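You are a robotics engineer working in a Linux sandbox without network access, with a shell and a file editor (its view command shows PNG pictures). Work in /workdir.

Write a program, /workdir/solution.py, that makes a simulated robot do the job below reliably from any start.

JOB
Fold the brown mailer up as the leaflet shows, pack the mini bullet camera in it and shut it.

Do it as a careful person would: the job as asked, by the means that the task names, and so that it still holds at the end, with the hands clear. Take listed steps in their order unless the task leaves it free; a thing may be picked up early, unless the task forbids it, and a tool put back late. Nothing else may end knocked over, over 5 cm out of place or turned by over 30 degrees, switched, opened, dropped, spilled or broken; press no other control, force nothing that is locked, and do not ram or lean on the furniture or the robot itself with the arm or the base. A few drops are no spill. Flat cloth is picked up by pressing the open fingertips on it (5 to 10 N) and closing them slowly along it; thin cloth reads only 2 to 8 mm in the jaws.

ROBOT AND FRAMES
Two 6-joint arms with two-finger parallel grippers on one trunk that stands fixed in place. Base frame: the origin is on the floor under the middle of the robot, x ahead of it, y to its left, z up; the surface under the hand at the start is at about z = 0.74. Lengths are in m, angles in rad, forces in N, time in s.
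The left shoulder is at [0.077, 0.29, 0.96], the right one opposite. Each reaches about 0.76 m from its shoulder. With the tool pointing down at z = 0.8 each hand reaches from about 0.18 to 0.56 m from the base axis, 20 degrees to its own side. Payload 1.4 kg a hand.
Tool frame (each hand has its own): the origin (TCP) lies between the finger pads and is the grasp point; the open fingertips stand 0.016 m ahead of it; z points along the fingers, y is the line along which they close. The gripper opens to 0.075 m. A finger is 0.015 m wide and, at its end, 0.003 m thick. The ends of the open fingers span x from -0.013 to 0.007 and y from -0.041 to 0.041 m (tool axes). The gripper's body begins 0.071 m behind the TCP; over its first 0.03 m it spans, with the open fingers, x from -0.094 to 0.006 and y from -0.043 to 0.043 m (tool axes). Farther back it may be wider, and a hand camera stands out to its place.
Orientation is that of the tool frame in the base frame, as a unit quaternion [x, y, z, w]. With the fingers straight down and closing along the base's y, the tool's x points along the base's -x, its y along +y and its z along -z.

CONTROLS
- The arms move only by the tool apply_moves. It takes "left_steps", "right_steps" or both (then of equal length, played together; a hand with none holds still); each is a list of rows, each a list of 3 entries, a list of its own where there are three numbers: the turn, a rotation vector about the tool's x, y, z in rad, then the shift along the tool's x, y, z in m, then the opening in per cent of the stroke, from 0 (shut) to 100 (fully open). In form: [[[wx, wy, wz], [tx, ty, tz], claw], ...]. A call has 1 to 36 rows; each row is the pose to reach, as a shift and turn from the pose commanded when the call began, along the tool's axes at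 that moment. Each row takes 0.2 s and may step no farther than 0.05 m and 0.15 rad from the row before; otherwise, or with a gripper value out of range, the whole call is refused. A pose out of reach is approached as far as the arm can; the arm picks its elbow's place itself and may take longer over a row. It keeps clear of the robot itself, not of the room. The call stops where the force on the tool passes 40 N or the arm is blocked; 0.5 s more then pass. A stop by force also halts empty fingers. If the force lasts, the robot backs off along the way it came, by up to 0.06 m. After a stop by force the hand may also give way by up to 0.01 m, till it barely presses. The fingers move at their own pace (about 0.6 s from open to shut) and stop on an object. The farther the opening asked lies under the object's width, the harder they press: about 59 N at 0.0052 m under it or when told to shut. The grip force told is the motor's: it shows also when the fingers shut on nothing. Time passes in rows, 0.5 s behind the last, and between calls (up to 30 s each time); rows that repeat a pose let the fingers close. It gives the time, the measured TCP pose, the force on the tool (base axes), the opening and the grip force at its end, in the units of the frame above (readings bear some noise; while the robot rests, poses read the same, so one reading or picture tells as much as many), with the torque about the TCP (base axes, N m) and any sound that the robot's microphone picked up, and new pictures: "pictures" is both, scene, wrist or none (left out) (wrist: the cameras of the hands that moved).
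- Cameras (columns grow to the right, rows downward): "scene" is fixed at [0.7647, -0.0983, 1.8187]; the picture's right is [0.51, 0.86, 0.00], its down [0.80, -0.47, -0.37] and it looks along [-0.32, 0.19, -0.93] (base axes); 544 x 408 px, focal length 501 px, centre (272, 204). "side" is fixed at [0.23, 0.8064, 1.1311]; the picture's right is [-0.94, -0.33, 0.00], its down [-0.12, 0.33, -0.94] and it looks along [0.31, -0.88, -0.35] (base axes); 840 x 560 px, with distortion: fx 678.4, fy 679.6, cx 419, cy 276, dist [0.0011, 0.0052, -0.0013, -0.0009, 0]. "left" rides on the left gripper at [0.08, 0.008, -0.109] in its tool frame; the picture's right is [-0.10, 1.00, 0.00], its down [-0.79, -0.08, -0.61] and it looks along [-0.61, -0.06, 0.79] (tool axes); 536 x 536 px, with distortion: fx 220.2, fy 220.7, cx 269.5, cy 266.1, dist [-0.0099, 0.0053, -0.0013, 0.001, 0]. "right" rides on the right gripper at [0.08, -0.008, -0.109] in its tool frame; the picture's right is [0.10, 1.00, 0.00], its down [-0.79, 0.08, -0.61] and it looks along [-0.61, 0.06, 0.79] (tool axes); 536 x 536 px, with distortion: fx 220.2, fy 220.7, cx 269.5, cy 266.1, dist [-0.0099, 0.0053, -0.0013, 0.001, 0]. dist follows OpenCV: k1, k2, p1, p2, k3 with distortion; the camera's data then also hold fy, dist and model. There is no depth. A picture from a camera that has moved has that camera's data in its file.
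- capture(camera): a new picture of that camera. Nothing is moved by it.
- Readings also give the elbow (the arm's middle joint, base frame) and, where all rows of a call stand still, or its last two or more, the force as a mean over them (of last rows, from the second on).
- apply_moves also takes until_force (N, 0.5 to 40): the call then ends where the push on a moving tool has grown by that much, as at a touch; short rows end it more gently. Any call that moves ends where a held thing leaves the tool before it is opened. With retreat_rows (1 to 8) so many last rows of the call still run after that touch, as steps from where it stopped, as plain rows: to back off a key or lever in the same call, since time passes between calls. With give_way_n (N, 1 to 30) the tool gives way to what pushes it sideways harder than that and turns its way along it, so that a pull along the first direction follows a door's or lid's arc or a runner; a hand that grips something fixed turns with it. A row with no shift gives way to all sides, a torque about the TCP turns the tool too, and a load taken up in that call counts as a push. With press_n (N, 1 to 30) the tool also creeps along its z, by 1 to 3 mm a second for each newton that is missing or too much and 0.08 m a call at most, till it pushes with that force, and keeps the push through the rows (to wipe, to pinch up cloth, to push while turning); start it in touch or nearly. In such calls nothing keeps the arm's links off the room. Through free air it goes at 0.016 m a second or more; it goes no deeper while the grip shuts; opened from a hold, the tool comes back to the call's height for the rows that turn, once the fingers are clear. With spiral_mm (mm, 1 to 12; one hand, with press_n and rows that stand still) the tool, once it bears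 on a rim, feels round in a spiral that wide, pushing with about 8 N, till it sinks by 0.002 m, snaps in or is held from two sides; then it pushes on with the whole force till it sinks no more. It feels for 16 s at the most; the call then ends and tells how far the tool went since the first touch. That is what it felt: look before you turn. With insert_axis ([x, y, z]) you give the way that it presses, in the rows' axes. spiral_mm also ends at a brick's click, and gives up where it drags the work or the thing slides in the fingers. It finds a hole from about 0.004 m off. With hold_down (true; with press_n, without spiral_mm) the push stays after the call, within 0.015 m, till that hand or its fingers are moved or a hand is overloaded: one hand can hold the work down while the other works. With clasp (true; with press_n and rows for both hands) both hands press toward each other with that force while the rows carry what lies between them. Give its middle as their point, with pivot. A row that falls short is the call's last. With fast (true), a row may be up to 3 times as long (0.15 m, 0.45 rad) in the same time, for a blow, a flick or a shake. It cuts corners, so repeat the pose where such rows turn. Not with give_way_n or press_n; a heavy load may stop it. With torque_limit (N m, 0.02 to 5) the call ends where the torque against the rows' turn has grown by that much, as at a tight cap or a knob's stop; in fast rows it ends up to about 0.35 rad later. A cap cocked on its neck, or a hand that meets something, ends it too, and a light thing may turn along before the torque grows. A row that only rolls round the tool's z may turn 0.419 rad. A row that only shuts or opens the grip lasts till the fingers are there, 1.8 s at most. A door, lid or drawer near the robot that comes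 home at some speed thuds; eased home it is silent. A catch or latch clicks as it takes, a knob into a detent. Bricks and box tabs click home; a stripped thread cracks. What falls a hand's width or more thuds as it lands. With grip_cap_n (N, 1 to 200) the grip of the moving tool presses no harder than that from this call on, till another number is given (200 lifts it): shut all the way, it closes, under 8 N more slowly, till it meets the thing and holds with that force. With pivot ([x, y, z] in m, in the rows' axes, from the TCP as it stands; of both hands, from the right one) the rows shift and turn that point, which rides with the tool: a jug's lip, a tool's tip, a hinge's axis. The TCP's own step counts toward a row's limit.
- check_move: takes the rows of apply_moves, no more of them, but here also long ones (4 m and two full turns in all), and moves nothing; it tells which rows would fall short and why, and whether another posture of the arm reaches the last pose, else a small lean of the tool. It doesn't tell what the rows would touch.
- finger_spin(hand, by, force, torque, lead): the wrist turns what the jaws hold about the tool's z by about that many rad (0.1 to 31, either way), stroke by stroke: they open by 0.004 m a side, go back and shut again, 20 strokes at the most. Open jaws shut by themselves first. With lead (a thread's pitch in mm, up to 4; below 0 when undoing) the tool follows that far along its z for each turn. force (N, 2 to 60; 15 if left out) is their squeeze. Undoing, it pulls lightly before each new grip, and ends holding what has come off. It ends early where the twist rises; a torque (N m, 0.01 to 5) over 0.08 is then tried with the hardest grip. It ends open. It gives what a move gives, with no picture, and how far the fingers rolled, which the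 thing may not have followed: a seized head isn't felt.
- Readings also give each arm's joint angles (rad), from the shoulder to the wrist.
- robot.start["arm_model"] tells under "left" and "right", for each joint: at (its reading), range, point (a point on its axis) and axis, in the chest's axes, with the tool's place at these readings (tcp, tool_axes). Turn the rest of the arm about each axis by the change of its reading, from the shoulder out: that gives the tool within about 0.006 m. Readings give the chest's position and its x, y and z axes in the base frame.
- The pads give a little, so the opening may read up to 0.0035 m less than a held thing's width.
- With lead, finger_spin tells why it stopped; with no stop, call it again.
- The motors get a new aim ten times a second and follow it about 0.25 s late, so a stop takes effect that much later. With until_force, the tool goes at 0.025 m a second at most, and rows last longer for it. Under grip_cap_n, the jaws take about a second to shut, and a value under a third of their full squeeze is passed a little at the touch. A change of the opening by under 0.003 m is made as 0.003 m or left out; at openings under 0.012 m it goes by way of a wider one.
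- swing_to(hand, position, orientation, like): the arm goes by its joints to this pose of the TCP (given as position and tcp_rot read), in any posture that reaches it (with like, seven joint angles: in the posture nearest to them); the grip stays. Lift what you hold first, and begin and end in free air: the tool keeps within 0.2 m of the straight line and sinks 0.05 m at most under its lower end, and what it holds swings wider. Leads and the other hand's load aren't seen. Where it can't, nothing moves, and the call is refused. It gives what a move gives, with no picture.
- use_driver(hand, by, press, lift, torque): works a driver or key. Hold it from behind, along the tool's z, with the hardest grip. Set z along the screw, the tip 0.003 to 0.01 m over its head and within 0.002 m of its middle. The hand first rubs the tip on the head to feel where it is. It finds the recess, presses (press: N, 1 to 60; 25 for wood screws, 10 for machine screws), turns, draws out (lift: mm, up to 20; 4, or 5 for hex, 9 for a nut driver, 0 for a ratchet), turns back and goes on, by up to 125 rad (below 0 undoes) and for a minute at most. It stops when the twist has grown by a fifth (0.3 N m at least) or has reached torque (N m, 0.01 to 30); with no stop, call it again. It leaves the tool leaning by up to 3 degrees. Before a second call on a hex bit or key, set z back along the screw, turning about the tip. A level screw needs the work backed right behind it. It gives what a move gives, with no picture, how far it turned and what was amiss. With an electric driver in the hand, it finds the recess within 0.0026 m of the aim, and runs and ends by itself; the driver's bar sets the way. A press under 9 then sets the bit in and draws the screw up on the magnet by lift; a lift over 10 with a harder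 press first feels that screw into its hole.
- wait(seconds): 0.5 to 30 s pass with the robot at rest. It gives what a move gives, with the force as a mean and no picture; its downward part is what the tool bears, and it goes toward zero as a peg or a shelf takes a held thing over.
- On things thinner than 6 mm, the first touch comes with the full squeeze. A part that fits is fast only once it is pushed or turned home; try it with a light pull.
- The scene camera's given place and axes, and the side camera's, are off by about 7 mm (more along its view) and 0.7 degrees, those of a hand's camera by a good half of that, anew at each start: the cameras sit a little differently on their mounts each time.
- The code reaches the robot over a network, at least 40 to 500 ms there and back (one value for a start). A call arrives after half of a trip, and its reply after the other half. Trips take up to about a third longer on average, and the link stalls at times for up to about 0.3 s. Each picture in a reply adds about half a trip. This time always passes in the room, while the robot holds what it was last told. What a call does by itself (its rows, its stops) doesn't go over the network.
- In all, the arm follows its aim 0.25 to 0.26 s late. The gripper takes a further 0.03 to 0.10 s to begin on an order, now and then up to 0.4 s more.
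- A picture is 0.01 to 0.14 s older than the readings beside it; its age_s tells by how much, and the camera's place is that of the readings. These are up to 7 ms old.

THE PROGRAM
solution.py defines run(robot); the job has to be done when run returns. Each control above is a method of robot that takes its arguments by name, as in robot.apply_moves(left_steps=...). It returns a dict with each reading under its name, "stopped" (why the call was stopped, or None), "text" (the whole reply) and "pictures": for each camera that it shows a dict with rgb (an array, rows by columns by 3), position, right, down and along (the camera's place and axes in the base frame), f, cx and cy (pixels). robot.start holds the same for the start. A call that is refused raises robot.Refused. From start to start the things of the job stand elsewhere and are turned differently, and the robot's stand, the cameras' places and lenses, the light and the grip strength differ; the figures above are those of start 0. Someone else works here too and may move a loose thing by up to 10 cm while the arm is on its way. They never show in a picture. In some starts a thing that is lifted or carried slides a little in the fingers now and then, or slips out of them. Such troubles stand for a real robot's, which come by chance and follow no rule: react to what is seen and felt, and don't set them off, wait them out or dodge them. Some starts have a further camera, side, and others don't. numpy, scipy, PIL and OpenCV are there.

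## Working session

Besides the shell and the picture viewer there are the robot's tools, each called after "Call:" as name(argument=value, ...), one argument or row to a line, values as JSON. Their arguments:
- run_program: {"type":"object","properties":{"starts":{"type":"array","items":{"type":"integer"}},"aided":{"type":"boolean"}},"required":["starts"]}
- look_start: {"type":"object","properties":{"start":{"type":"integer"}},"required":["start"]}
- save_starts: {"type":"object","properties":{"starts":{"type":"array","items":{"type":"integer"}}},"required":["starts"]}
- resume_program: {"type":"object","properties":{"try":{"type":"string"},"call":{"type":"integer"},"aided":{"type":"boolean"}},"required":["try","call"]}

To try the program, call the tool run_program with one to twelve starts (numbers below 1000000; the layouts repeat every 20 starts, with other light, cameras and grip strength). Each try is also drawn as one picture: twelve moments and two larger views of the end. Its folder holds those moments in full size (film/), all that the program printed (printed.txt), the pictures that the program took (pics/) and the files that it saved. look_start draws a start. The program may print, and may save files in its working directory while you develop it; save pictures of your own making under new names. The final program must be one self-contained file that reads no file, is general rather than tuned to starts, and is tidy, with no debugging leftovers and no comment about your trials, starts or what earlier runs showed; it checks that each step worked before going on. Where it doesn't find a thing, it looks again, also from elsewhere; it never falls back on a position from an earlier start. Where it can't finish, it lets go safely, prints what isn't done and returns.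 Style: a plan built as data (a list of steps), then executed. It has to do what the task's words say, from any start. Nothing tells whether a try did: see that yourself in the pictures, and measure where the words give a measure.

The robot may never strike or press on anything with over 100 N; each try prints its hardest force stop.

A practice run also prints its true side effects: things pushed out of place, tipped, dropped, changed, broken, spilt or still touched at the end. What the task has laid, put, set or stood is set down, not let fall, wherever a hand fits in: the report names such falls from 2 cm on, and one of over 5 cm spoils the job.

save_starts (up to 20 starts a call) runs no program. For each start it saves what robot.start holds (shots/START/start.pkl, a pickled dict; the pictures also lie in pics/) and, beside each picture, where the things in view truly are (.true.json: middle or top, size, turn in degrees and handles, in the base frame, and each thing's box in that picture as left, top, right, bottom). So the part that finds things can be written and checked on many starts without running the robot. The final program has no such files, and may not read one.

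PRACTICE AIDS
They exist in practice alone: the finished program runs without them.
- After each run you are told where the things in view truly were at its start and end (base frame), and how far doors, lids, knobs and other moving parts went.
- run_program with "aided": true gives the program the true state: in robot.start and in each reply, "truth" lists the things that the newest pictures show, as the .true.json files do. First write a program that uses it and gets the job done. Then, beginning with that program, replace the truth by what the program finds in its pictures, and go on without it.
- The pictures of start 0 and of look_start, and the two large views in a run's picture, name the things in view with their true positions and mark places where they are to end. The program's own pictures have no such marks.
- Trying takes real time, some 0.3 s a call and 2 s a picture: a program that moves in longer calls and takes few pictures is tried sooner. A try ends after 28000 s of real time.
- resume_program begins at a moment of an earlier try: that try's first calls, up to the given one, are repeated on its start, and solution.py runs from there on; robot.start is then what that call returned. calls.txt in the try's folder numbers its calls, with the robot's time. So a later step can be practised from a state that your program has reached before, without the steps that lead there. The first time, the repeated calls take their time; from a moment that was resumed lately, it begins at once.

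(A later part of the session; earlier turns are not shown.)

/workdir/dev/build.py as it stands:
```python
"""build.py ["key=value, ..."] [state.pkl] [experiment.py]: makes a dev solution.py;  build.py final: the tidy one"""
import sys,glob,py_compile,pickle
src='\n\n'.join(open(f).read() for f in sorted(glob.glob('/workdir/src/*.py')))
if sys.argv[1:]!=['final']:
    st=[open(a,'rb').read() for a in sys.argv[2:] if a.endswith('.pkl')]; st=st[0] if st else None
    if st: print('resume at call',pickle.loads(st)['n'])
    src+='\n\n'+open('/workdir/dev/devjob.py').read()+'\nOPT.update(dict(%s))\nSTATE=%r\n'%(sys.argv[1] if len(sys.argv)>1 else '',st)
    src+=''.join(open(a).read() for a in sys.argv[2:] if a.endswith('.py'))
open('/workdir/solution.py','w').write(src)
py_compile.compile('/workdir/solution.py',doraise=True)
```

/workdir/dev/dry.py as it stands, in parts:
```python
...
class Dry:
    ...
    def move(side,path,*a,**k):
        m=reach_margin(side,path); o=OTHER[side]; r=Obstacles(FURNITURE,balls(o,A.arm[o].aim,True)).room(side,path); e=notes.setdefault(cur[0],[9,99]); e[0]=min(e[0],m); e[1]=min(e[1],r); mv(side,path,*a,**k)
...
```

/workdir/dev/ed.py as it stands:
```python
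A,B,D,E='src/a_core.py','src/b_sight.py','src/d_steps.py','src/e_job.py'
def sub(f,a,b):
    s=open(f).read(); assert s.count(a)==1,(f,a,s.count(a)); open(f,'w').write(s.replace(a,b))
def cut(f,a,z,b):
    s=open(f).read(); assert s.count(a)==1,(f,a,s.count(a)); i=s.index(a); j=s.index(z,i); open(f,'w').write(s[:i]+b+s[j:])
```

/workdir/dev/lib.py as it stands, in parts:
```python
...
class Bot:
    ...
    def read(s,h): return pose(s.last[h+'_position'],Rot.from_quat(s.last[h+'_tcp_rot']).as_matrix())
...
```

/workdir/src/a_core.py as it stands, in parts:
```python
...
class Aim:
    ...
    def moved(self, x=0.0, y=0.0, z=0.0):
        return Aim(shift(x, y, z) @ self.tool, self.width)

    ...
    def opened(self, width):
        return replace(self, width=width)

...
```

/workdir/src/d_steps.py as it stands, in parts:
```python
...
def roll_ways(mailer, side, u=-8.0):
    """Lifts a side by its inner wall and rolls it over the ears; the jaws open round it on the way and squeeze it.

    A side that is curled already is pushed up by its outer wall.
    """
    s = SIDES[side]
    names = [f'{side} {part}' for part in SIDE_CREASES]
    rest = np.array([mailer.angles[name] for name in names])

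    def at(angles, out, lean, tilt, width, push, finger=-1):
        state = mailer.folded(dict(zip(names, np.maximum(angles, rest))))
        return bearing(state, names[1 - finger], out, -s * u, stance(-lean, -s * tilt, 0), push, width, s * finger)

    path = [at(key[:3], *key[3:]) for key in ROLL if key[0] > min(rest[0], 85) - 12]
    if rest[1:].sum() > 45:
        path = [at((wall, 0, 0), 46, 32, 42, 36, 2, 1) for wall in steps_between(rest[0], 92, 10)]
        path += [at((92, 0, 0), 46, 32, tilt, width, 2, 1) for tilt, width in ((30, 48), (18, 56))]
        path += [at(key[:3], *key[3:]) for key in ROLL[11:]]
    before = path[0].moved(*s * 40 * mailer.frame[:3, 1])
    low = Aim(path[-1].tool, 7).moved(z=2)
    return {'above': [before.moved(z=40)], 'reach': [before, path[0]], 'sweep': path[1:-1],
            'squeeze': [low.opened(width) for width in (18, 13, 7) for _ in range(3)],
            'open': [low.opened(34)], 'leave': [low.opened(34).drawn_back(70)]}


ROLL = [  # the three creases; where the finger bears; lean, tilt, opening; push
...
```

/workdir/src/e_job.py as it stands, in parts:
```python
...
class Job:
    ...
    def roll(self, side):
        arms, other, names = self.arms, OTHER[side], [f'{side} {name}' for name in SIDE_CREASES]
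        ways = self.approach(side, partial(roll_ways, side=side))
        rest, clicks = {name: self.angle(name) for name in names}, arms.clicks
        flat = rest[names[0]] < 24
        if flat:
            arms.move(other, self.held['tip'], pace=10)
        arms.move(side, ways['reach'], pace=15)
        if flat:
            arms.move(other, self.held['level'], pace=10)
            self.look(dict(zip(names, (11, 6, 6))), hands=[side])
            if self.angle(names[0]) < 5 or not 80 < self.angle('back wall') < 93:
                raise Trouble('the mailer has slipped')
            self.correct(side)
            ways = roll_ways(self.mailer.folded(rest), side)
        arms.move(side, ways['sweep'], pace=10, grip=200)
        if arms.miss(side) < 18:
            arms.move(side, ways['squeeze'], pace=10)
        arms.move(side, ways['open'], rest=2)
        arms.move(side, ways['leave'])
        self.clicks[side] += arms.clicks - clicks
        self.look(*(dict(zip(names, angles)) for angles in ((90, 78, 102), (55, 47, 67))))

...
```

```bash
cd /workdir && cat src/a_core.py
```

```text
"""Fold a roll-end mailer from its flat blank, pack the bullet camera and shut the lid.

Lengths are in mm, forces in N and angles in degrees unless a name says otherwise; joint angles are in rad.
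The mailer's frame lies under the middle of its floor: u toward the lid, v to the left, z up.
"""
import re
from contextlib import suppress
from dataclasses import dataclass, field, replace
from functools import partial
from itertools import product

import cv2
import numpy as np
from scipy.spatial.transform import Rotation

# ---------------------------------------------------------------- geometry

TABLE_Z = 740.0
SIDES = {'left': 1, 'right': -1}
OTHER = {'left': 'right', 'right': 'left'}


class Trouble(Exception):
    """A step did not go as planned."""


def sin(degrees):
    return np.sin(np.radians(degrees))


def cos(degrees):
    return np.cos(np.radians(degrees))


def atan(y, x):
    return np.degrees(np.arctan2(y, x))


def rigid(position=(0, 0, 0), axes=np.eye(3)):
    frame = np.eye(4)
    frame[:3, :3], frame[:3, 3] = axes, position
    return frame


def shift(x=0.0, y=0.0, z=0.0):
    return rigid((x, y, z))


def turn(x=0.0, y=0.0, z=0.0):
    """The frame turned by this rotation vector."""
    return rigid(axes=cv2.Rodrigues(np.radians([x, y, z], dtype=float))[0])


def inverse(frame):
    return rigid(-frame[:3, :3].T @ frame[:3, 3], frame[:3, :3].T)


def place(frame, points):
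    return np.asarray(points, float) @ frame[:3, :3].T + frame[:3, 3]


def rotvec(frame):
    return Rotation.from_matrix(frame[:3, :3]).as_rotvec(degrees=True)


def heading(frame):
    return atan(frame[1, 0], frame[0, 0])


def gap(a, b):
    """Distance and angle between two frames."""
    step = inverse(a) @ b
    return np.linalg.norm(step[:3, 3]), np.linalg.norm(rotvec(step))


def between(a, b, part):
    step = inverse(a) @ b
    return a @ shift(*part * step[:3, 3]) @ turn(*part * rotvec(step))


# ---------------------------------------------------------------- the mailer

CARD = 2.8
CREASE_STRENGTH = 0.9       # the moment that folds a crease, in N mm for each mm of its length
ELASTIC = 17.0              # a crease bent no farther than this springs back fully
KEPT = 0.63                 # the part of any further bend that stays


@dataclass
class Panel:
    parent: str
    crease: np.ndarray      # on the flat blank: x toward the panel, y along the crease, z out of the inner face
    outline: np.ndarray     # (u, v) on the flat blank

    def __post_init__(self):
        own = place(inverse(self.crease), np.c_[self.outline, np.zeros(len(self.outline))])
        self.length = own[:, 0].max()
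        self.bounds = own[:, :2].min(axis=0), own[:, :2].max(axis=0)
        self.strength = CREASE_STRENGTH * np.ptp(own[own[:, 0] < 1, 1])


def cut_pattern():
    def panel(parent, u, v, direction, outline):
        return Panel(parent, shift(u, v, CARD / 2) @ turn(z=direction), np.array(outline, float))

    def mirrored(half):
        return half + [(u, -v) for u, v in half[::-1]]

    panels = {
        'floor': panel(None, 0, 0, 0, mirrored([(-54, 93.3), (54, 93.3)])),
        'front wall': panel('floor', -54, 0, 180, mirrored([(-112, 90), (-54, 90)])),
        'back wall': panel('floor', 54, 0, 0, mirrored([(54, 90), (112, 90)])),
        'lid': panel('back wall', 112, 0, 0, mirrored([(112, 82), (216.6, 82)])),
        'tuck flap': panel('lid', 216.6, 0, 0, mirrored([(216.6, 77.8), (249, 77.5), (261, 72.5), (267.7, 59)])),
    }
    ear = [(57, 90), (110, 90), (108.5, 114), (95, 138.4), (61, 138.4), (57, 135)]
    for side, s in SIDES.items():
        for name, parent, u, v, outline in [
            ('front ear', 'front wall', -83.5, 90, [(-u, v) for u, v in ear]),
            ('back ear', 'back wall', 83.5, 90, ear),
            ('outer wall', 'floor', 0, 93.3, [(-55, 93.3), (55, 93.3), (55, 151.3), (-55, 151.3)]),
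            ('wall top', f'{side} outer wall', 0, 151.3, [(-51, 151.3), (51, 151.3), (51, 158), (-51, 158)]),
            ('inner wall', f'{side} wall top', 0, 158, [(-51, 158), (51, 158), (48.5, 213), (-48.5, 213)]),
            ('lid wing', 'lid', 162, 82, [(114.5, 82), (118, 95), (125.5, 105.5), (139, 118), (159, 130.6), (193, 130.6), (210, 82)]),
        ]:
            panels[f'{side} {name}'] = panel(parent, u, s * v, s * 90, [(a, s * b) for a, b in outline])
    return panels


PANELS = cut_pattern()


@dataclass
class Mailer:
    frame: np.ndarray
    angles: dict = field(default_factory=lambda: dict.fromkeys(PANELS, 0.0))

    def carried(self, name):
        """Takes points of the flat blank to where this panel has carried them, in the base frame."""
        panel = PANELS[name]
        if panel.parent is None:
            return self.frame
        return self.crease(name) @ turn(y=-self.angles[name]) @ inverse(panel.crease)

    def crease(self, name):
        return self.carried(PANELS[name].parent) @ PANELS[name].crease

    def face(self, name):
        """The crease's frame, turned with its panel."""
        return self.crease(name) @ turn(y=-self.angles[name])

    def folded(self, angles):
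        return Mailer(self.frame, {**self.angles, **angles})

    def toward(self, station, part):
        """The mailer so far on its way to a station (x, y, heading) on the table."""
        first = np.r_[self.frame[:2, 3], heading(self.frame)]
        x, y, yaw = first + part * (station - first)
        return Mailer(shift(x, y, TABLE_Z) @ turn(z=yaw), self.angles)

    def spring(self, name, angle):
        """The moment that bends a crease from where it rests to this angle."""
        rest = self.angles[name]
        farthest = max(angle, rest / KEPT + ELASTIC)
        return PANELS[name].strength * (angle - max(rest, KEPT * (angle - ELASTIC))) / (farthest - KEPT * (farthest - ELASTIC))

    def blocks(self):
        return [(self.face(name), (*panel.bounds[0], -CARD / 2), (*panel.bounds[1], CARD / 2)) if panel.parent else
                (self.frame, (*panel.bounds[0], 0), (*panel.bounds[1], CARD)) for name, panel in PANELS.items()]

    def corners(self):
        return np.vstack([place(self.carried(name), np.c_[panel.outline, np.full(len(panel.outline), CARD / 2)])
                          for name, panel in PANELS.items()])


# ---------------------------------------------------------------- the arms

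DOWN = rigid(axes=np.diag([-1.0, 1.0, -1.0]))
TIP = np.array([-2.0, 0.0, 16.0])
WRIST = np.array([-44.0, 0.0, -166.3])
HAND = np.array([*product((-80, -44, -8), (-30, 0, 30), (-85,), (16,)), *product((-58, -30), (-44, 44), (-95,), (12,)),
                 (-44, 0, -130, 35), (-44, 0, -166, 36), (30, 0, -120, 9), (55, 0, -120, 9), (88, 0, -118, 23)], float)
FINGERS = np.array([(-2, 0, 10, 7), (-5, 0, -8, 10), (-10, 0, -28, 14), (-20, 0, -52, 18)], float)
FURNITURE = [(np.eye(4), (-2000, -2000, 0), (2000, 2000, TABLE_Z)), (np.eye(4), (-200, -480, 0), (165, 480, 895))]
STROKE = 75.0
ZERO = np.array([0, 0, 1, 1, 1, 0]) * np.pi / 2
LOWER = np.array([-2.583, -1.535, 0.4, -1.535, 0.035, -2.059])
UPPER = np.array([3.019, 2.059, 3.054, 1.535, 3.106, 2.059])
STIFFNESS = np.array([80, 80, 80, 10, 10, 10]) * 1000.0     # N mm / rad
SAG = 3.0                           # how far the readings sink under a firm press
DEAD_BAND = np.array([4, 13, 9, 9, 9, 5.5]) / 1000
DETOURS = sorted(product((0, -50, -100, 50), (0, 60, 130), (0, 30, 70, 120)), key=np.linalg.norm)      # ahead, outward, up


def chain(side, joints):
    """The tool's frame, and a point and the direction of each joint's axis."""
    s = SIDES[side]
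    points = [(60, 919), (80, 960), (80, 1224), (325, 1284), (325, 1210), (325, 1210)]
    axes = [(0, 0, -s), (0, 1, 0), (0, 1, 0), (0, 1, 0), (s, 0, 0), (0, 0, s)]
    frame, lines = np.eye(4), []
    for (x, z), axis, angle in zip(points, np.array(axes), np.degrees(joints - ZERO)):
        lines.append((place(frame, (x, 300 * s, z)), frame[:3, :3] @ axis))
        frame = frame @ shift(x, 300 * s, z) @ turn(*axis * angle) @ shift(-x, -300 * s, -z)
    return frame @ shift(281, 300 * s, 1043.7) @ DOWN, *np.swapaxes(lines, 0, 1)


def forward(side, joints):
    """The tool's frame and its Jacobian."""
    tool, points, axes = chain(side, joints)
    return tool, np.vstack([np.cross(axes, tool[:3, 3] - points).T, axes.T])


def backward(side, tool):
    """The joint angles for a tool frame; the elbow's is out of its range where the arm is too short."""
    s = SIDES[side]
    x, y, z = place(tool, WRIST) - (60, 300 * s, 960)
    azimuth = np.arctan2(y, x)
    m = turn(z=-np.degrees(azimuth)) @ tool @ DOWN
    pitch, lean, roll = np.arctan2(m[0, 2], m[2, 2]), -np.arcsin(m[1, 2]), np.arctan2(m[1, 0], m[1, 1])
    out, up = np.hypot(x, y) - 20 + 74 * np.sin(pitch), z + 74 * np.cos(pitch)
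    upper, fore, crank = 264, np.hypot(245, 60), np.arctan2(245, 60)
    bend = np.arccos(np.clip((out ** 2 + up ** 2 - upper ** 2 - fore ** 2) / (2 * upper * fore), -1, 1))
    shoulder = np.arctan2(out, up) - np.arctan2(fore * np.sin(bend), upper + fore * np.cos(bend))
    return ZERO + (-s * azimuth, shoulder, bend - crank, pitch - shoulder - bend + crank, s * lean, s * roll)


def margin(joints):
    return min((joints - LOWER).min(), (UPPER - joints).min())


@dataclass
class Aim:
    """Where a hand truly is to be, how far open, and what it presses with there (base axes)."""
    tool: np.ndarray
    width: float = 0.0
    force: np.ndarray = field(default_factory=lambda: np.zeros(3))
    moment: np.ndarray = field(default_factory=lambda: np.zeros(3))     # about the TCP, N mm

    def toward(self, other, part):
        mixed = [a + part * (b - a) for a, b in
                 [(self.width, other.width), (self.force, other.force), (self.moment, other.moment)]]
        return Aim(between(self.tool, other.tool, part), *mixed)

    def moved(self, x=0.0, y=0.0, z=0.0):
        return Aim(shift(x, y, z) @ self.tool, self.width)

    def drawn_back(self, distance):
        return Aim(self.tool @ shift(z=-distance), self.width)

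    def opened(self, width):
        return replace(self, width=width)

    def pushing(self, force):
        return Aim(self.tool, self.width, force, np.cross(self.tool[:3, :3] @ TIP, force))


def aim(frame, point, attitude, width=0.0, finger=0, force=(0, 0, 0), moment=(0, 0, 0)):
    """Puts the middle of the fingertips, or the tip of the finger on that side of the tool's y, on a point.

    All is given in `frame`; `attitude` turns the hand from pointing down that frame's z.
    """
    tip = TIP + (0, finger * width / 2, 0)
    tool = frame @ shift(*point) @ attitude @ DOWN @ shift(*-tip)
    force = frame[:3, :3] @ force
    return Aim(tool, width, force, frame[:3, :3] @ moment + np.cross(tool[:3, :3] @ tip, force))


def motor_joints(side, goal, offsets=0.0):
    """The joint angles that reach an aim, and how far beyond them the soft joints must be told to go."""
    joints = backward(side, goal.tool)
    return joints - offsets, forward(side, joints)[1].T @ np.r_[goal.force, goal.moment] / STIFFNESS


def reach_margin(side, path):
    return min(margin(sum(motor_joints(side, goal))) for goal in path)


def within_reach(side, goal):
    """The aim, with the hand turned about its fingertips as far as the joints need."""
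    tool = goal.tool
    for _ in range(12):
        tool = chain(side, np.clip(backward(side, tool), LOWER + 0.03, UPPER - 0.03))[0]
        tool = shift(*place(goal.tool, TIP) - place(tool, TIP)) @ tool
    return replace(goal, tool=tool)


def balls(side, goal, fingers=False):
    """The arm as balls (x, y, z, radius)."""
    _, points, axes = chain(side, backward(side, goal.tool))
    own = np.vstack([HAND] + [FINGERS + (0, s * goal.width / 2, 0, 0) for s in (-1, 1) if fingers])
    links = [*np.linspace(points[2], points[3], 6), points[4] + SIDES[side] * 45 * axes[4], points[4] + SIDES[side] * 72 * axes[4]]
    return np.vstack([np.c_[place(goal.tool, own[:, :3]), own[:, 3]], np.c_[links, np.full(len(links), 35)]])


@dataclass
class Obstacles:
    blocks: list            # (frame, low corner, high corner)
    arm: np.ndarray = field(default_factory=lambda: np.zeros((0, 4)))
    load: float = 0.0       # the radius of what the moving hand holds

    def room(self, side, path, fingers=False):
        """How far the arm keeps from them on a path."""
        own = np.vstack([balls(side, goal, fingers) for goal in path] + [(*goal.tool[:3, 3], self.load) for goal in path if self.load])
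        rooms = [np.linalg.norm(own[:, :3] - ball[:3], axis=1) - ball[3] - 10 for ball in self.arm]
        for frame, low, high in self.blocks:
            points = place(inverse(frame), own[:, :3])
            rooms.append(np.linalg.norm(points - np.clip(points, low, high), axis=1))
        return (np.min(rooms, axis=0) - own[:, 3]).min()

    def ease(self, side, path, fingers=False):
        """Above 1 where a path is well within reach and clear, below 0 where it cannot be gone."""
        return min(reach_margin(side, path) / 0.15, self.room(side, path, fingers) / 15)


def easiest(side, make, around=Obstacles(FURNITURE), **choices):
    """Of all choices for the ways that `make` lays out, the first that is easy to go, else the easiest."""
    best = (-0.5, None)
    for values in product(*choices.values()):
        choice = dict(zip(choices, values))
        score = around.ease(side, sum(make(**choice).values(), []))
        if score > best[0]:
            best = (score, choice)
        if score >= 1:
            break
    if best[1] is None:
        raise Trouble(f'the {side} arm cannot get there')
    return best[1]


def read_tool(reading, side):
    return rigid(np.multiply(reading[f'{side}_position'], 1000), Rotation.from_quat(reading[f'{side}_tcp_rot']).as_matrix())


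class Arm:
    """Turns aims into commands: it allows for the joints' offsets, softness and friction."""

    def __init__(self, side, reading):
        self.side = side
        self.offsets = np.zeros(6)      # true minus read joint angles
        self.rest_at(reading)

    def rest_at(self, reading):
        self.commanded = read_tool(reading, self.side)
        self.joints = backward(self.side, self.commanded)
        self.drag = np.zeros(6)         # the way each joint last moved
        self.aim = Aim(forward(self.side, self.joints + self.offsets)[0], reading[f'{self.side}_width'] * 1000)

    def command_for(self, goal):
        joints, give = motor_joints(self.side, goal, self.offsets)
        self.drag = np.clip(self.drag + (joints - self.joints) / 0.002, -1, 1)
        self.joints, self.aim = joints, goal
        return forward(self.side, np.clip(joints + give + DEAD_BAND * self.drag, LOWER + 0.004, UPPER - 0.004))[0]

    def row(self, command, width):
        step = inverse(self.commanded) @ command
        return [np.radians(rotvec(step)).tolist(), (step[:3, 3] / 1000).tolist(), float(np.clip(100 * width / STROKE, 0, 100))]


class Arms:
    def __init__(self, robot):
        self.robot = robot
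        self.reading = robot.start
        self.clicks = 0
        self.arm = {side: Arm(side, robot.start) for side in SIDES}

    def width(self, side):
        return self.reading[f'{side}_width'] * 1000

    def tool(self, side):
        """Where the tool truly is, as far as the readings tell."""
        return forward(side, backward(side, read_tool(self.reading, side)) + self.arm[side].offsets)[0]

    def miss(self, side):
        """How far the fingertips are from their aim."""
        return np.linalg.norm(place(self.arm[side].aim.tool, TIP) - place(self.tool(side), TIP))

    def correct(self, side, offsets):
        """Takes over new joint offsets; the hand stays where it is."""
        arm = self.arm[side]
        arm.offsets, arm.aim = offsets, replace(arm.aim, tool=chain(side, arm.joints + offsets)[0])

    def move(self, side, path, pace=20.0, rest=1, grip=None):
        """Takes a hand through a list of aims, at about `pace` mm a row."""
        arm = self.arm[side]
        goals, last = [], arm.aim
        for goal in path:
            distance, angle = gap(last.tool, goal.tool)
            count = int(np.ceil(max(distance / pace, angle / (2 + pace / 5), np.linalg.norm(goal.force - last.force) / 4,
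                                    abs(goal.width - last.width) / (2 * pace), 1)))
            goals += [last.toward(goal, (i + 1) / count) for i in range(count)]
            last = goal
        if reach_margin(side, goals) < -0.12:
            raise Trouble(f'the {side} arm cannot reach')
        goals += [last] * rest
        rows, command = [], arm.commanded
        for number, goal in enumerate(goals):
            start, command = command, arm.command_for(goal)
            distance, angle = gap(start, command)
            count = int(np.ceil(max(distance / 47, angle / 8.3, 1)))
            rows += [(between(start, command, (i + 1) / count), goal.width, number) for i in range(count)]
        for first in range(0, len(rows), 36):
            part = rows[first:first + 36]
            options = {f'{side}_steps': [arm.row(command, width) for command, width, _ in part]}
            if grip:
                options['grip_cap_n'] = grip
            self.reading = self.robot.apply_moves(**options)
            arm.commanded = part[-1][0]
            self.clicks += self.reading['text'].count('click')
            stop = self.reading['stopped']
            if stop:
                self.take_up(side)
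            if stop and 'left the tool' in stop:
                row = min(map(int, re.findall(r'row (\d+)', stop) + [len(part)]))
                return self.move(side, goals[part[row - 1][2]:], pace=40, rest=0)
            if stop:
                raise Trouble(f'the {side} arm was {stop}')
            if any(float(metres) > 0.02 for metres in re.findall(r'short by (\d+\.\d+) m', self.reading['text'])):
                raise Trouble(f'the {side} arm fell short')

    def take_up(self, side):
        """A stop leaves both hands where they are; the other one takes up its push again."""
        held = self.arm[OTHER[side]].aim
        for arm in self.arm.values():
            arm.rest_at(self.reading)
        if np.any(held.force):
            self.move(OTHER[side], [held])

    def settle(self, side, most=10.0, rounds=3, tolerance=2.0):
        """Pushes on, with up to `most` N, till the hand has truly reached its aim."""
        arm = self.arm[side]
        for _ in range(rounds):
            goal = arm.aim
            if self.miss(side) < tolerance:
                return
            joints = backward(side, goal.tool)
            missing = joints - backward(side, self.tool(side))
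            loaded = missing * arm.drag > 0
            arm.drag = np.where(np.abs(missing) > 0.002, np.sign(missing), arm.drag)
            load = np.r_[goal.force, goal.moment] + np.linalg.solve(forward(side, joints)[1].T, STIFFNESS * missing * loaded)
            load *= most / max(most, np.linalg.norm(load[:3]))
            self.move(side, [replace(goal, force=load[:3], moment=load[3:])])

    def follow(self, side, path, most):
        """Goes from aim to aim and settles at each; the push found at one is kept for the next."""
        force, moment = np.zeros((2, 3))
        for goal in path:
            self.move(side, [replace(goal, force=goal.force + force, moment=goal.moment + moment)], pace=10)
            self.settle(side, most, 2)
            force, moment = self.arm[side].aim.force - goal.force, self.arm[side].aim.moment - goal.moment

    def press(self, side, goal):
        """Sets the fingertips down at an aim, and only then builds up its force. Tells how much higher they met something."""
        free = Aim(goal.tool, goal.width)
        self.move(side, [free.moved(z=9)], pace=15, rest=0)
        self.settle(side, 3, 1)
        self.move(side, [free.moved(z=-6)], pace=5)
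        higher = np.clip((self.tool(side) - goal.tool)[2, 3] - SAG, -10, 6)
        self.move(side, [replace(goal, tool=shift(z=higher) @ goal.tool)])
        return higher

    def withdraw(self, side):
        """Opens a hand a little and draws it back and up, as far as it will go."""
        free = Aim(self.tool(side), min(self.width(side) + 20, STROKE))
        for distance in (0, 20, 45):
            with suppress(Trouble):
                self.move(side, [within_reach(side, free.drawn_back(distance).moved(z=distance / 3))], pace=12)

    def travel(self, side, goal, around):
        """Goes to an aim through free air, by the joints, with the least detour that keeps clear."""
        here = self.arm[side].aim
        first, last = (backward(side, end.tool) for end in (here, goal))
        count = int(np.ceil(max(gap(here.tool, goal.tool)[0] / 30, np.abs(last - first).max() / 0.12, 4)))
        parts = np.arange(1, count) / count
        direct = [Aim(forward(side, first + part * (last - first))[0], here.toward(goal, part).width) for part in parts]
        enough, best = min(1, around.ease(side, [here, goal], fingers=True)) - 0.05, (-np.inf, None)
        for x, y, z in DETOURS:
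            path = [step.moved(*sin(180 * part) ** 0.7 * np.array([x, SIDES[side] * y, z])) for step, part in zip(direct, parts)]
            best = max(best, (around.ease(side, path, fingers=True), path), key=lambda pair: pair[0])
            if best[0] >= enough:
                break
        if best[0] < min(enough, 0):
            raise Trouble(f'the {side} arm finds no free way')
        self.move(side, best[1] + [goal], pace=45)
        self.anchor(side)

    def anchor(self, side):
        """Rows are relative to the last command; where the readings show that it was lost, it is given anew."""
        arm = self.arm[side]
        joints = backward(side, arm.commanded)
        if np.any(np.abs(backward(side, read_tool(self.reading, side)) - joints) > 2 * DEAD_BAND):
            self.reading = self.robot.swing_to(hand=side, position=(arm.commanded[:3, 3] / 1000).tolist(), like=np.insert(joints, 2, 0).tolist(),
                                               orientation=Rotation.from_matrix(arm.commanded[:3, :3]).as_quat().tolist())
```

```bash
cd /workdir && cat dev/devjob.py; cat runs/079_start33/dev.txt | tail -30 | cut -c1-260
```

```text
# ================================================================ development wrapper
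import pickle,time,traceback,sys
OPT=dict(oracle=False,first=0,last=99,peek=(),split=99,cams=('side',),noside=False)
def short(n): return ''.join(w[0] for w in n.split())
def fmt(v,d=0): return ' '.join('%.*f'%(d,x) for x in np.ravel(v)).replace('-0 ','0 ')
def why(side,ways,around=None):
    around=around or Obstacles(FURNITURE); o=[]
    for k,p in ways.items():
        Q=np.array([sum(motor_joints(side,g)) for g in p]); M=np.minimum(Q-LOWER,UPPER-Q); i,j=np.unravel_index(M.argmin(),M.shape)
        o.append('%s[%d] j%d%s %.2f r%.0f'%(k,i,j+1,'+' if UPPER[j]-Q[i,j]<Q[i,j]-LOWER[j] else '-',M[i,j],around.room(side,p)))
    return ' | '.join(o)
class Dev:
    out=None
    def __init__(s,r): s.r=r; s.n=0; s.log=[]; s.looks=[]; s.start=r.start; s.Refused=r.Refused; s.truth={}; s.item=None; s.step=-1; s.take(r.start); s.shots=0
    def say(s,*a): print(*a,file=s.out,flush=True)
    def take(s,o):
        for t in o.get('truth',[]):
            n=t['name'].replace('brown mailer ','')
            if n=='brown mailer': s.truth['mailer']=np.array([t['centre'][0]*1e3,t['centre'][1]*1e3,(t['yaw']+270)%360-180]); s.z=t['centre'][2]*1e3
            elif 'now' in t: s.truth[n]=np.array([t['now']]); s.fresh.add(n)
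            elif 'camera' in n: s.item=t
    fresh=set(); z=741
    def __getattr__(s,k):
        f=getattr(s.r,k)
        def g(**a):
            s.n+=1; o=f(**a)
            if o.get('pictures') or k=='capture': s.take(o); s.shots+=1
            o2={x:y for x,y in o.items() if x!='pictures'}; o2['shot']=s.shots; o2['pictures']={n:{x:y for x,y in p.items() if x!='rgb'} for n,p in o.get('pictures',{}).items()}
            s.last=o2; s.log.append(dict(n=s.n,k=k,a=a,o=o2,step=s.step))
            for l in o['text'].split('\n'):
                if any(w in l for w in('click','thud','crack','sound','HIT')): s.say('   heard #%d:'%s.n,l[:100])
            if o.get('stopped'): s.say('   stop #%d:'%s.n,o['stopped'][:100])
            return o
        return g
    def state(s): return ' '.join('%s=%.0f'%(short(n),s.truth[n][0]) for n in CREASES if n in s.truth and abs(s.truth[n][0]-s.shown.get(n,0))>1.5 and not s.shown.update({n:s.truth[n][0]}))+' @'+fmt(s.truth.get('mailer',[]))+(' z%.0f'%s.z if s.z>742.5 else '')
    shown={}
def plain(x):
    if isinstance(x,Aim): return ('Aim',vars(x))
    if isinstance(x,(Arm,Belief)): return (type(x).__name__,plain(vars(x)))
    if isinstance(x,dict): return {k:plain(v) for k,v in x.items()}
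    if isinstance(x,list): return [plain(v) for v in x]
    if isinstance(x,tuple) and len(x)==2 and callable(x[1]): return ('hold',(x[0],x[1].__name__))
    return x
def unplain(x):
    if isinstance(x,tuple) and x and isinstance(x[0],str):
        if x[0]=='Aim': return Aim(**x[1])
        if x[0]=='hold': return (x[1][0],globals()[x[1][1]])
        if x[0] in('Arm','Belief'): c=globals()[x[0]]; o=c.__new__(c); vars(o).update(unplain(x[1])); return o
    if isinstance(x,dict): return {k:unplain(v) for k,v in x.items()}
    if isinstance(x,list): return [unplain(v) for v in x]
    return x
def instrument(job,D):
    E,A=job.eyes,job.arms; look,take,move,item=E.look,E.take,A.move,E.item
    def take2(names):
        D.fresh=set(); D.taken={}
        for n in names:
            v=take([n]); D.taken[n]=(v[0] if v else None,{**{k:x for k,x in A.reading.items() if k not in('truth','text')},**D.last})
        E.views={n:v for n,(v,_) in D.taken.items() if v}; return list(E.views.values())
    def look2(names,slid,bent,*a):
        before=plain(E.belief); t=time.process_time(); ok=True
        try: look(names,slid,bent,*a)
        except Trouble:
            ok=False
            if not OPT['oracle']: raise
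        finally:
            b=E.belief; T=D.truth; err={n:b[n][0]-T[n][0] for n in CREASES if n in T and n in D.fresh}; bad={n:e for n,e in err.items() if abs(e)>3}
            D.looks.append(dict(step=D.step,n=D.n,before=before,after=plain(b),slid=slid,bent=bent,truth=dict(T),fresh=set(D.fresh),item=D.item,readings={n:r for n,(v,r) in D.taken.items()}))
            D.say('  L%d #%d %s q%.2f %.0fs |'%(len(D.looks)-1,D.n,''.join(n[0] for n in names),agreement(b,list(E.views.values()))[1] if E.views else 1,time.process_time()-t),D.state() if T else ' '.join('%s=%.0f'%(short(n),b[n][0]) for n in CREASES if abs(b[n][0])>3)+' @'+fmt(b['mailer']),
                  ('| d '+fmt(b['mailer']-T['mailer'])+' '+' '.join('%s%+.0f'%(short(n),e) for n,e in bad.items())) if T else '','' if ok else 'UNCLEAR')
            if OPT['oracle']:
                for n,e in bad.items():
                    if abs(e)>5: E.belief=E.belief.changed(n,T[n]); E.belief.loosen(n,2)
                if np.abs(b['mailer']-T['mailer']).max()>22: E.belief=E.belief.changed('mailer',T['mailer']); D.say('   POSE FIXED')
    def item2(*a):
        F=item(*a); t=D.item
        D.looks.append(dict(step=D.step,n=D.n,after=plain(E.belief),item=t,args=a,readings={n:r for n,(v,r) in D.taken.items()}))
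        D.say('  I%d item'%(len(D.looks)-1),None if F is None else fmt([*F[:2,3],heading(F)]),'true',t and fmt([*np.multiply(t['centre'],1e3),t['yaw']])); return F
    def move2(side,path,*a,**k):
        if D.step in OPT['peek'] and len(path)>OPT['split']:
            n=OPT['split']
            for i in range(0,len(path),n): move2(side,path[i:i+n],*a,**{**k,**({'rest':0} if i+n<len(path) else {})})
            return
        move(side,path,*a,**k)
        if D.step in OPT['peek'] and k.get('pace')!=45:
            for c in OPT['cams']: D.capture(camera=side if c=='hand' else c)
            I=inverse(job.mailer.frame); T=I@A.tool(side); C=I@A.arm[side].aim.tool; r=A.reading
            D.say('    #%d %s'%(D.n,side[0]),'tip',fmt(place(T,TIP)),'err',fmt(place(T,TIP)-place(C,TIP)),'F',fmt(I[:3,:3]@r.get(side+'_mean force',r[side+'_contact_force'])),'w%.0f g%.0f |'%(A.width(side),r[side+'_grip_force']),D.state())
    E.take,E.look,E.item,A.move=take2,look2,item2,move2
    rec=job.recover
    def rec2():
        D.say('   RECOVER #%d'%D.n,repr(sys.exc_info()[1])[9:150]); rec()
    job.recover=rec2
    def wrap(i,step):
        def done(j):
            if D.step!=i and D.out:
                pickle.dump(plain(dict(n=D.n,step=i,truth=D.truth,belief=E.belief,fixed=E.fixed,arm=A.arm,job={k:v for k,v in vars(j).items() if k not in('arms','eyes') and not callable(v)})),open('state_%d_%d.pkl'%(i,D.n),'wb'))
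            if D.step!=i: D.say('S%d #%d %s'%(i,D.n,step.goal))
            D.step=i; return step.done(j)
        def act(j,h):
            try: step.act(j,h)
            except Exception as e:
                if i==0: D.say('   TROUBLE #%d'%D.n,repr(e)[:200])
                raise
        return replace(step,done=done,act=act)
    return [wrap(i,s) for i,s in enumerate(PLAN)]
def run(robot):
    D=Dev(robot); D.out=open('dev.txt','w'); job=Job(D); first=OPT['first']
    if OPT['noside']: job.eyes.fixed=['scene']
    if STATE:
        st=unplain(pickle.loads(STATE)); D.n=st['n']; D.truth=st['truth']; job.eyes.belief=st['belief']; job.eyes.fixed=st['fixed']; job.arms.arm=st['arm']; vars(job).update(st['job']); first=OPT['first'] or st['step']
    plan=instrument(job,D); plan=[s if i>=first else replace(s,done=lambda j,s=s:D.step<0 or s.done(j)) for i,s in enumerate(plan)][:OPT['last']+1]
    try:
        left=execute(job,plan)
        if 'experiment' in globals(): experiment(job,D)
        D.say('END',[s.goal for s in left][:1]); print('left',[s.goal for s in left][:1]); job.back_off()
    except Exception: D.say(traceback.format_exc()[-900:]); print('exception at step',D.step)
    finally: pickle.dump(dict(calls=D.log,looks=D.looks),open('log.pkl','wb'))
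def mark(j,D,i=99):
    pickle.dump(plain(dict(n=D.n,step=i,truth=D.truth,belief=j.eyes.belief,fixed=j.eyes.fixed,arm=j.arms.arm,job={k:v for k,v in vars(j).items() if k not in('arms','eyes') and not callable(v)})),open('state_%d_%d.pkl'%(i,D.n),'wb')); D.say('MARK',D.n)
def tell(job,D,side,tag,cam='side'):
    D.capture(camera=side if cam=='hand' else cam); A=job.arms; I=inverse(job.mailer.frame); T=I@A.tool(side); C=I@A.arm[side].aim.tool; r=A.reading
    D.say('    #%d %s'%(D.n,tag),'tip',fmt(place(T,TIP)),'err',fmt(place(T,TIP)-place(C,TIP)),'F',fmt(I[:3,:3]@r[side+'_contact_force']),'w%.1f g%.0f |'%(A.width(side),r[side+'_grip_force']),fmt([D.truth[f'{side} {n}'] for n in SIDE_CREASES],1),D.state())
  L0 #273 ssr q0.92 0s | fw=84 bw=51 lfe=83 lbe=80 rfe=84 rbe=87 @417 28 -3 | d -5 -10 -2  
  L1 #280 ssl q0.97 1s | bw=86 rbe=85 @417 27 -3 | d -5 -10 -2  
  L2 #284 ssl q0.97 0s |  @417 27 -3 | d -5 -9 -2 rwt-3 
  L3 #291 ssl q0.97 1s | low=12 lwt=6 liw=6 @417 25 -3 | d -6 -10 -2 low-3 liw+6 rwt-4 
    #293 sweep tip -5 83 14 err 2 3 2 F -2 0 2 w26.1 g0 | 89.0 90.7 72.1 lfe=90 lbe=89 low=89 lwt=91 liw=72 @414 23 -1
MARK 293
   stop #294: stopped in row 3 (left hand): the held thing left the tool; the commanded pose is now the measured o
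    #297 squeeze tip -8 90 13 err 0 3 1 F -2 2 4 w8.7 g34 | 90.4 68.7 111.4 lwt=69 liw=111 @417 24 -3
    #299 w11.6 tip -8 89 14 err 0 2 0 F 0 1 -2 w9.9 g1 | 90.4 69.6 109.9  @417 24 -3
    #301 down tip -8 89 11 err 0 3 2 F -1 2 4 w9.9 g1 | 90.0 73.5 106.5 lwt=74 liw=106 @417 24 -3
    #303 w10.8 tip -12 89 12 err -4 2 -2 F 0 1 -0 w11.1 g1 | 89.8 73.7 105.3  @417 24 -3
    #305 down tip -11 89 9 err -3 2 -0 F 0 0 3 w11.1 g2 | 90.0 75.4 103.7 lwt=75 liw=104 @417 24 -3
    #307 w10.0 tip -12 89 9 err -4 2 -4 F 1 0 -0 w10.5 g1 | 89.9 76.0 103.9  @416 24 -3
    #309 down tip -13 89 8 err -5 3 -1 F -1 1 3 w10.2 g2 | 89.7 76.3 103.7  @416 24 -3
    #311 w9.2 tip -13 89 9 err -5 2 -5 F 0 2 1 w9.6 g5 | 90.4 76.4 103.9  @416 24 -3
    #313 down tip -14 89 8 err -6 3 -1 F -3 3 5 w9.6 g4 | 90.4 76.4 103.9  @416 24 -3
    #315 w8.4 tip -15 89 10 err -7 2 -4 F 0 2 0 w9.0 g30 | 90.4 75.9 104.4  @416 23 -3
    #317 down tip -15 89 9 err -7 3 -0 F -1 3 5 w9.0 g30 | 90.4 75.9 104.4  @416 23 -3
    #319 open tip -14 88 10 err -6 2 -2 F 0 1 0 w33.9 g0 | 89.7 75.5 103.6  @416 23 -3
    #321 left tip -46 86 70 err -1 -1 -1 F 2 -2 -2 w33.9 g0 | 89.7 75.5 103.6  @416 23 -3
    #325 let go tip -74 291 163 err 0 0 -1 F -1 0 -1 w74.7 g0 | 89.7 75.5 103.6  @416 24 -3
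END []
```

```bash
cd /workdir && python3 - <<'EOF'
exec(open('dev/ed.py').read())
sub(D,"""            'squeeze': [low.opened(width) for width in (18, 13, 7) for _ in range(3)],
""","""            'squeeze': [low.opened(width) for width in (18, 13, 7) for _ in range(3)],
            'work in': [low.moved(z=z).opened(width) for snug in (11.6, 10.8, 10)
                        for z, width in [(2, 15)] * 3 + [(2, snug)] * 3 + [(-0.5, snug)] + [(-3, snug)] * 4],
""")
sub(D,"""the jaws open round it on the way and squeeze it.

    A side""","""the jaws open round it on the way and squeeze it.

    With the jaws just snug, the hand then wipes down along the side, which drops the tabs into their slots.
    A side""")
sub(E,"""            arms.move(side, ways['squeeze'], pace=10)
        arms.move(side, ways['open'], rest=2)""","""            arms.move(side, ways['squeeze'], pace=10)
            arms.move(side, ways['work in'], pace=10)
        arms.move(side, ways['open'], rest=2)""")
EOF
python3 dev/build.py "oracle=False"
```

```text
(no output)
```

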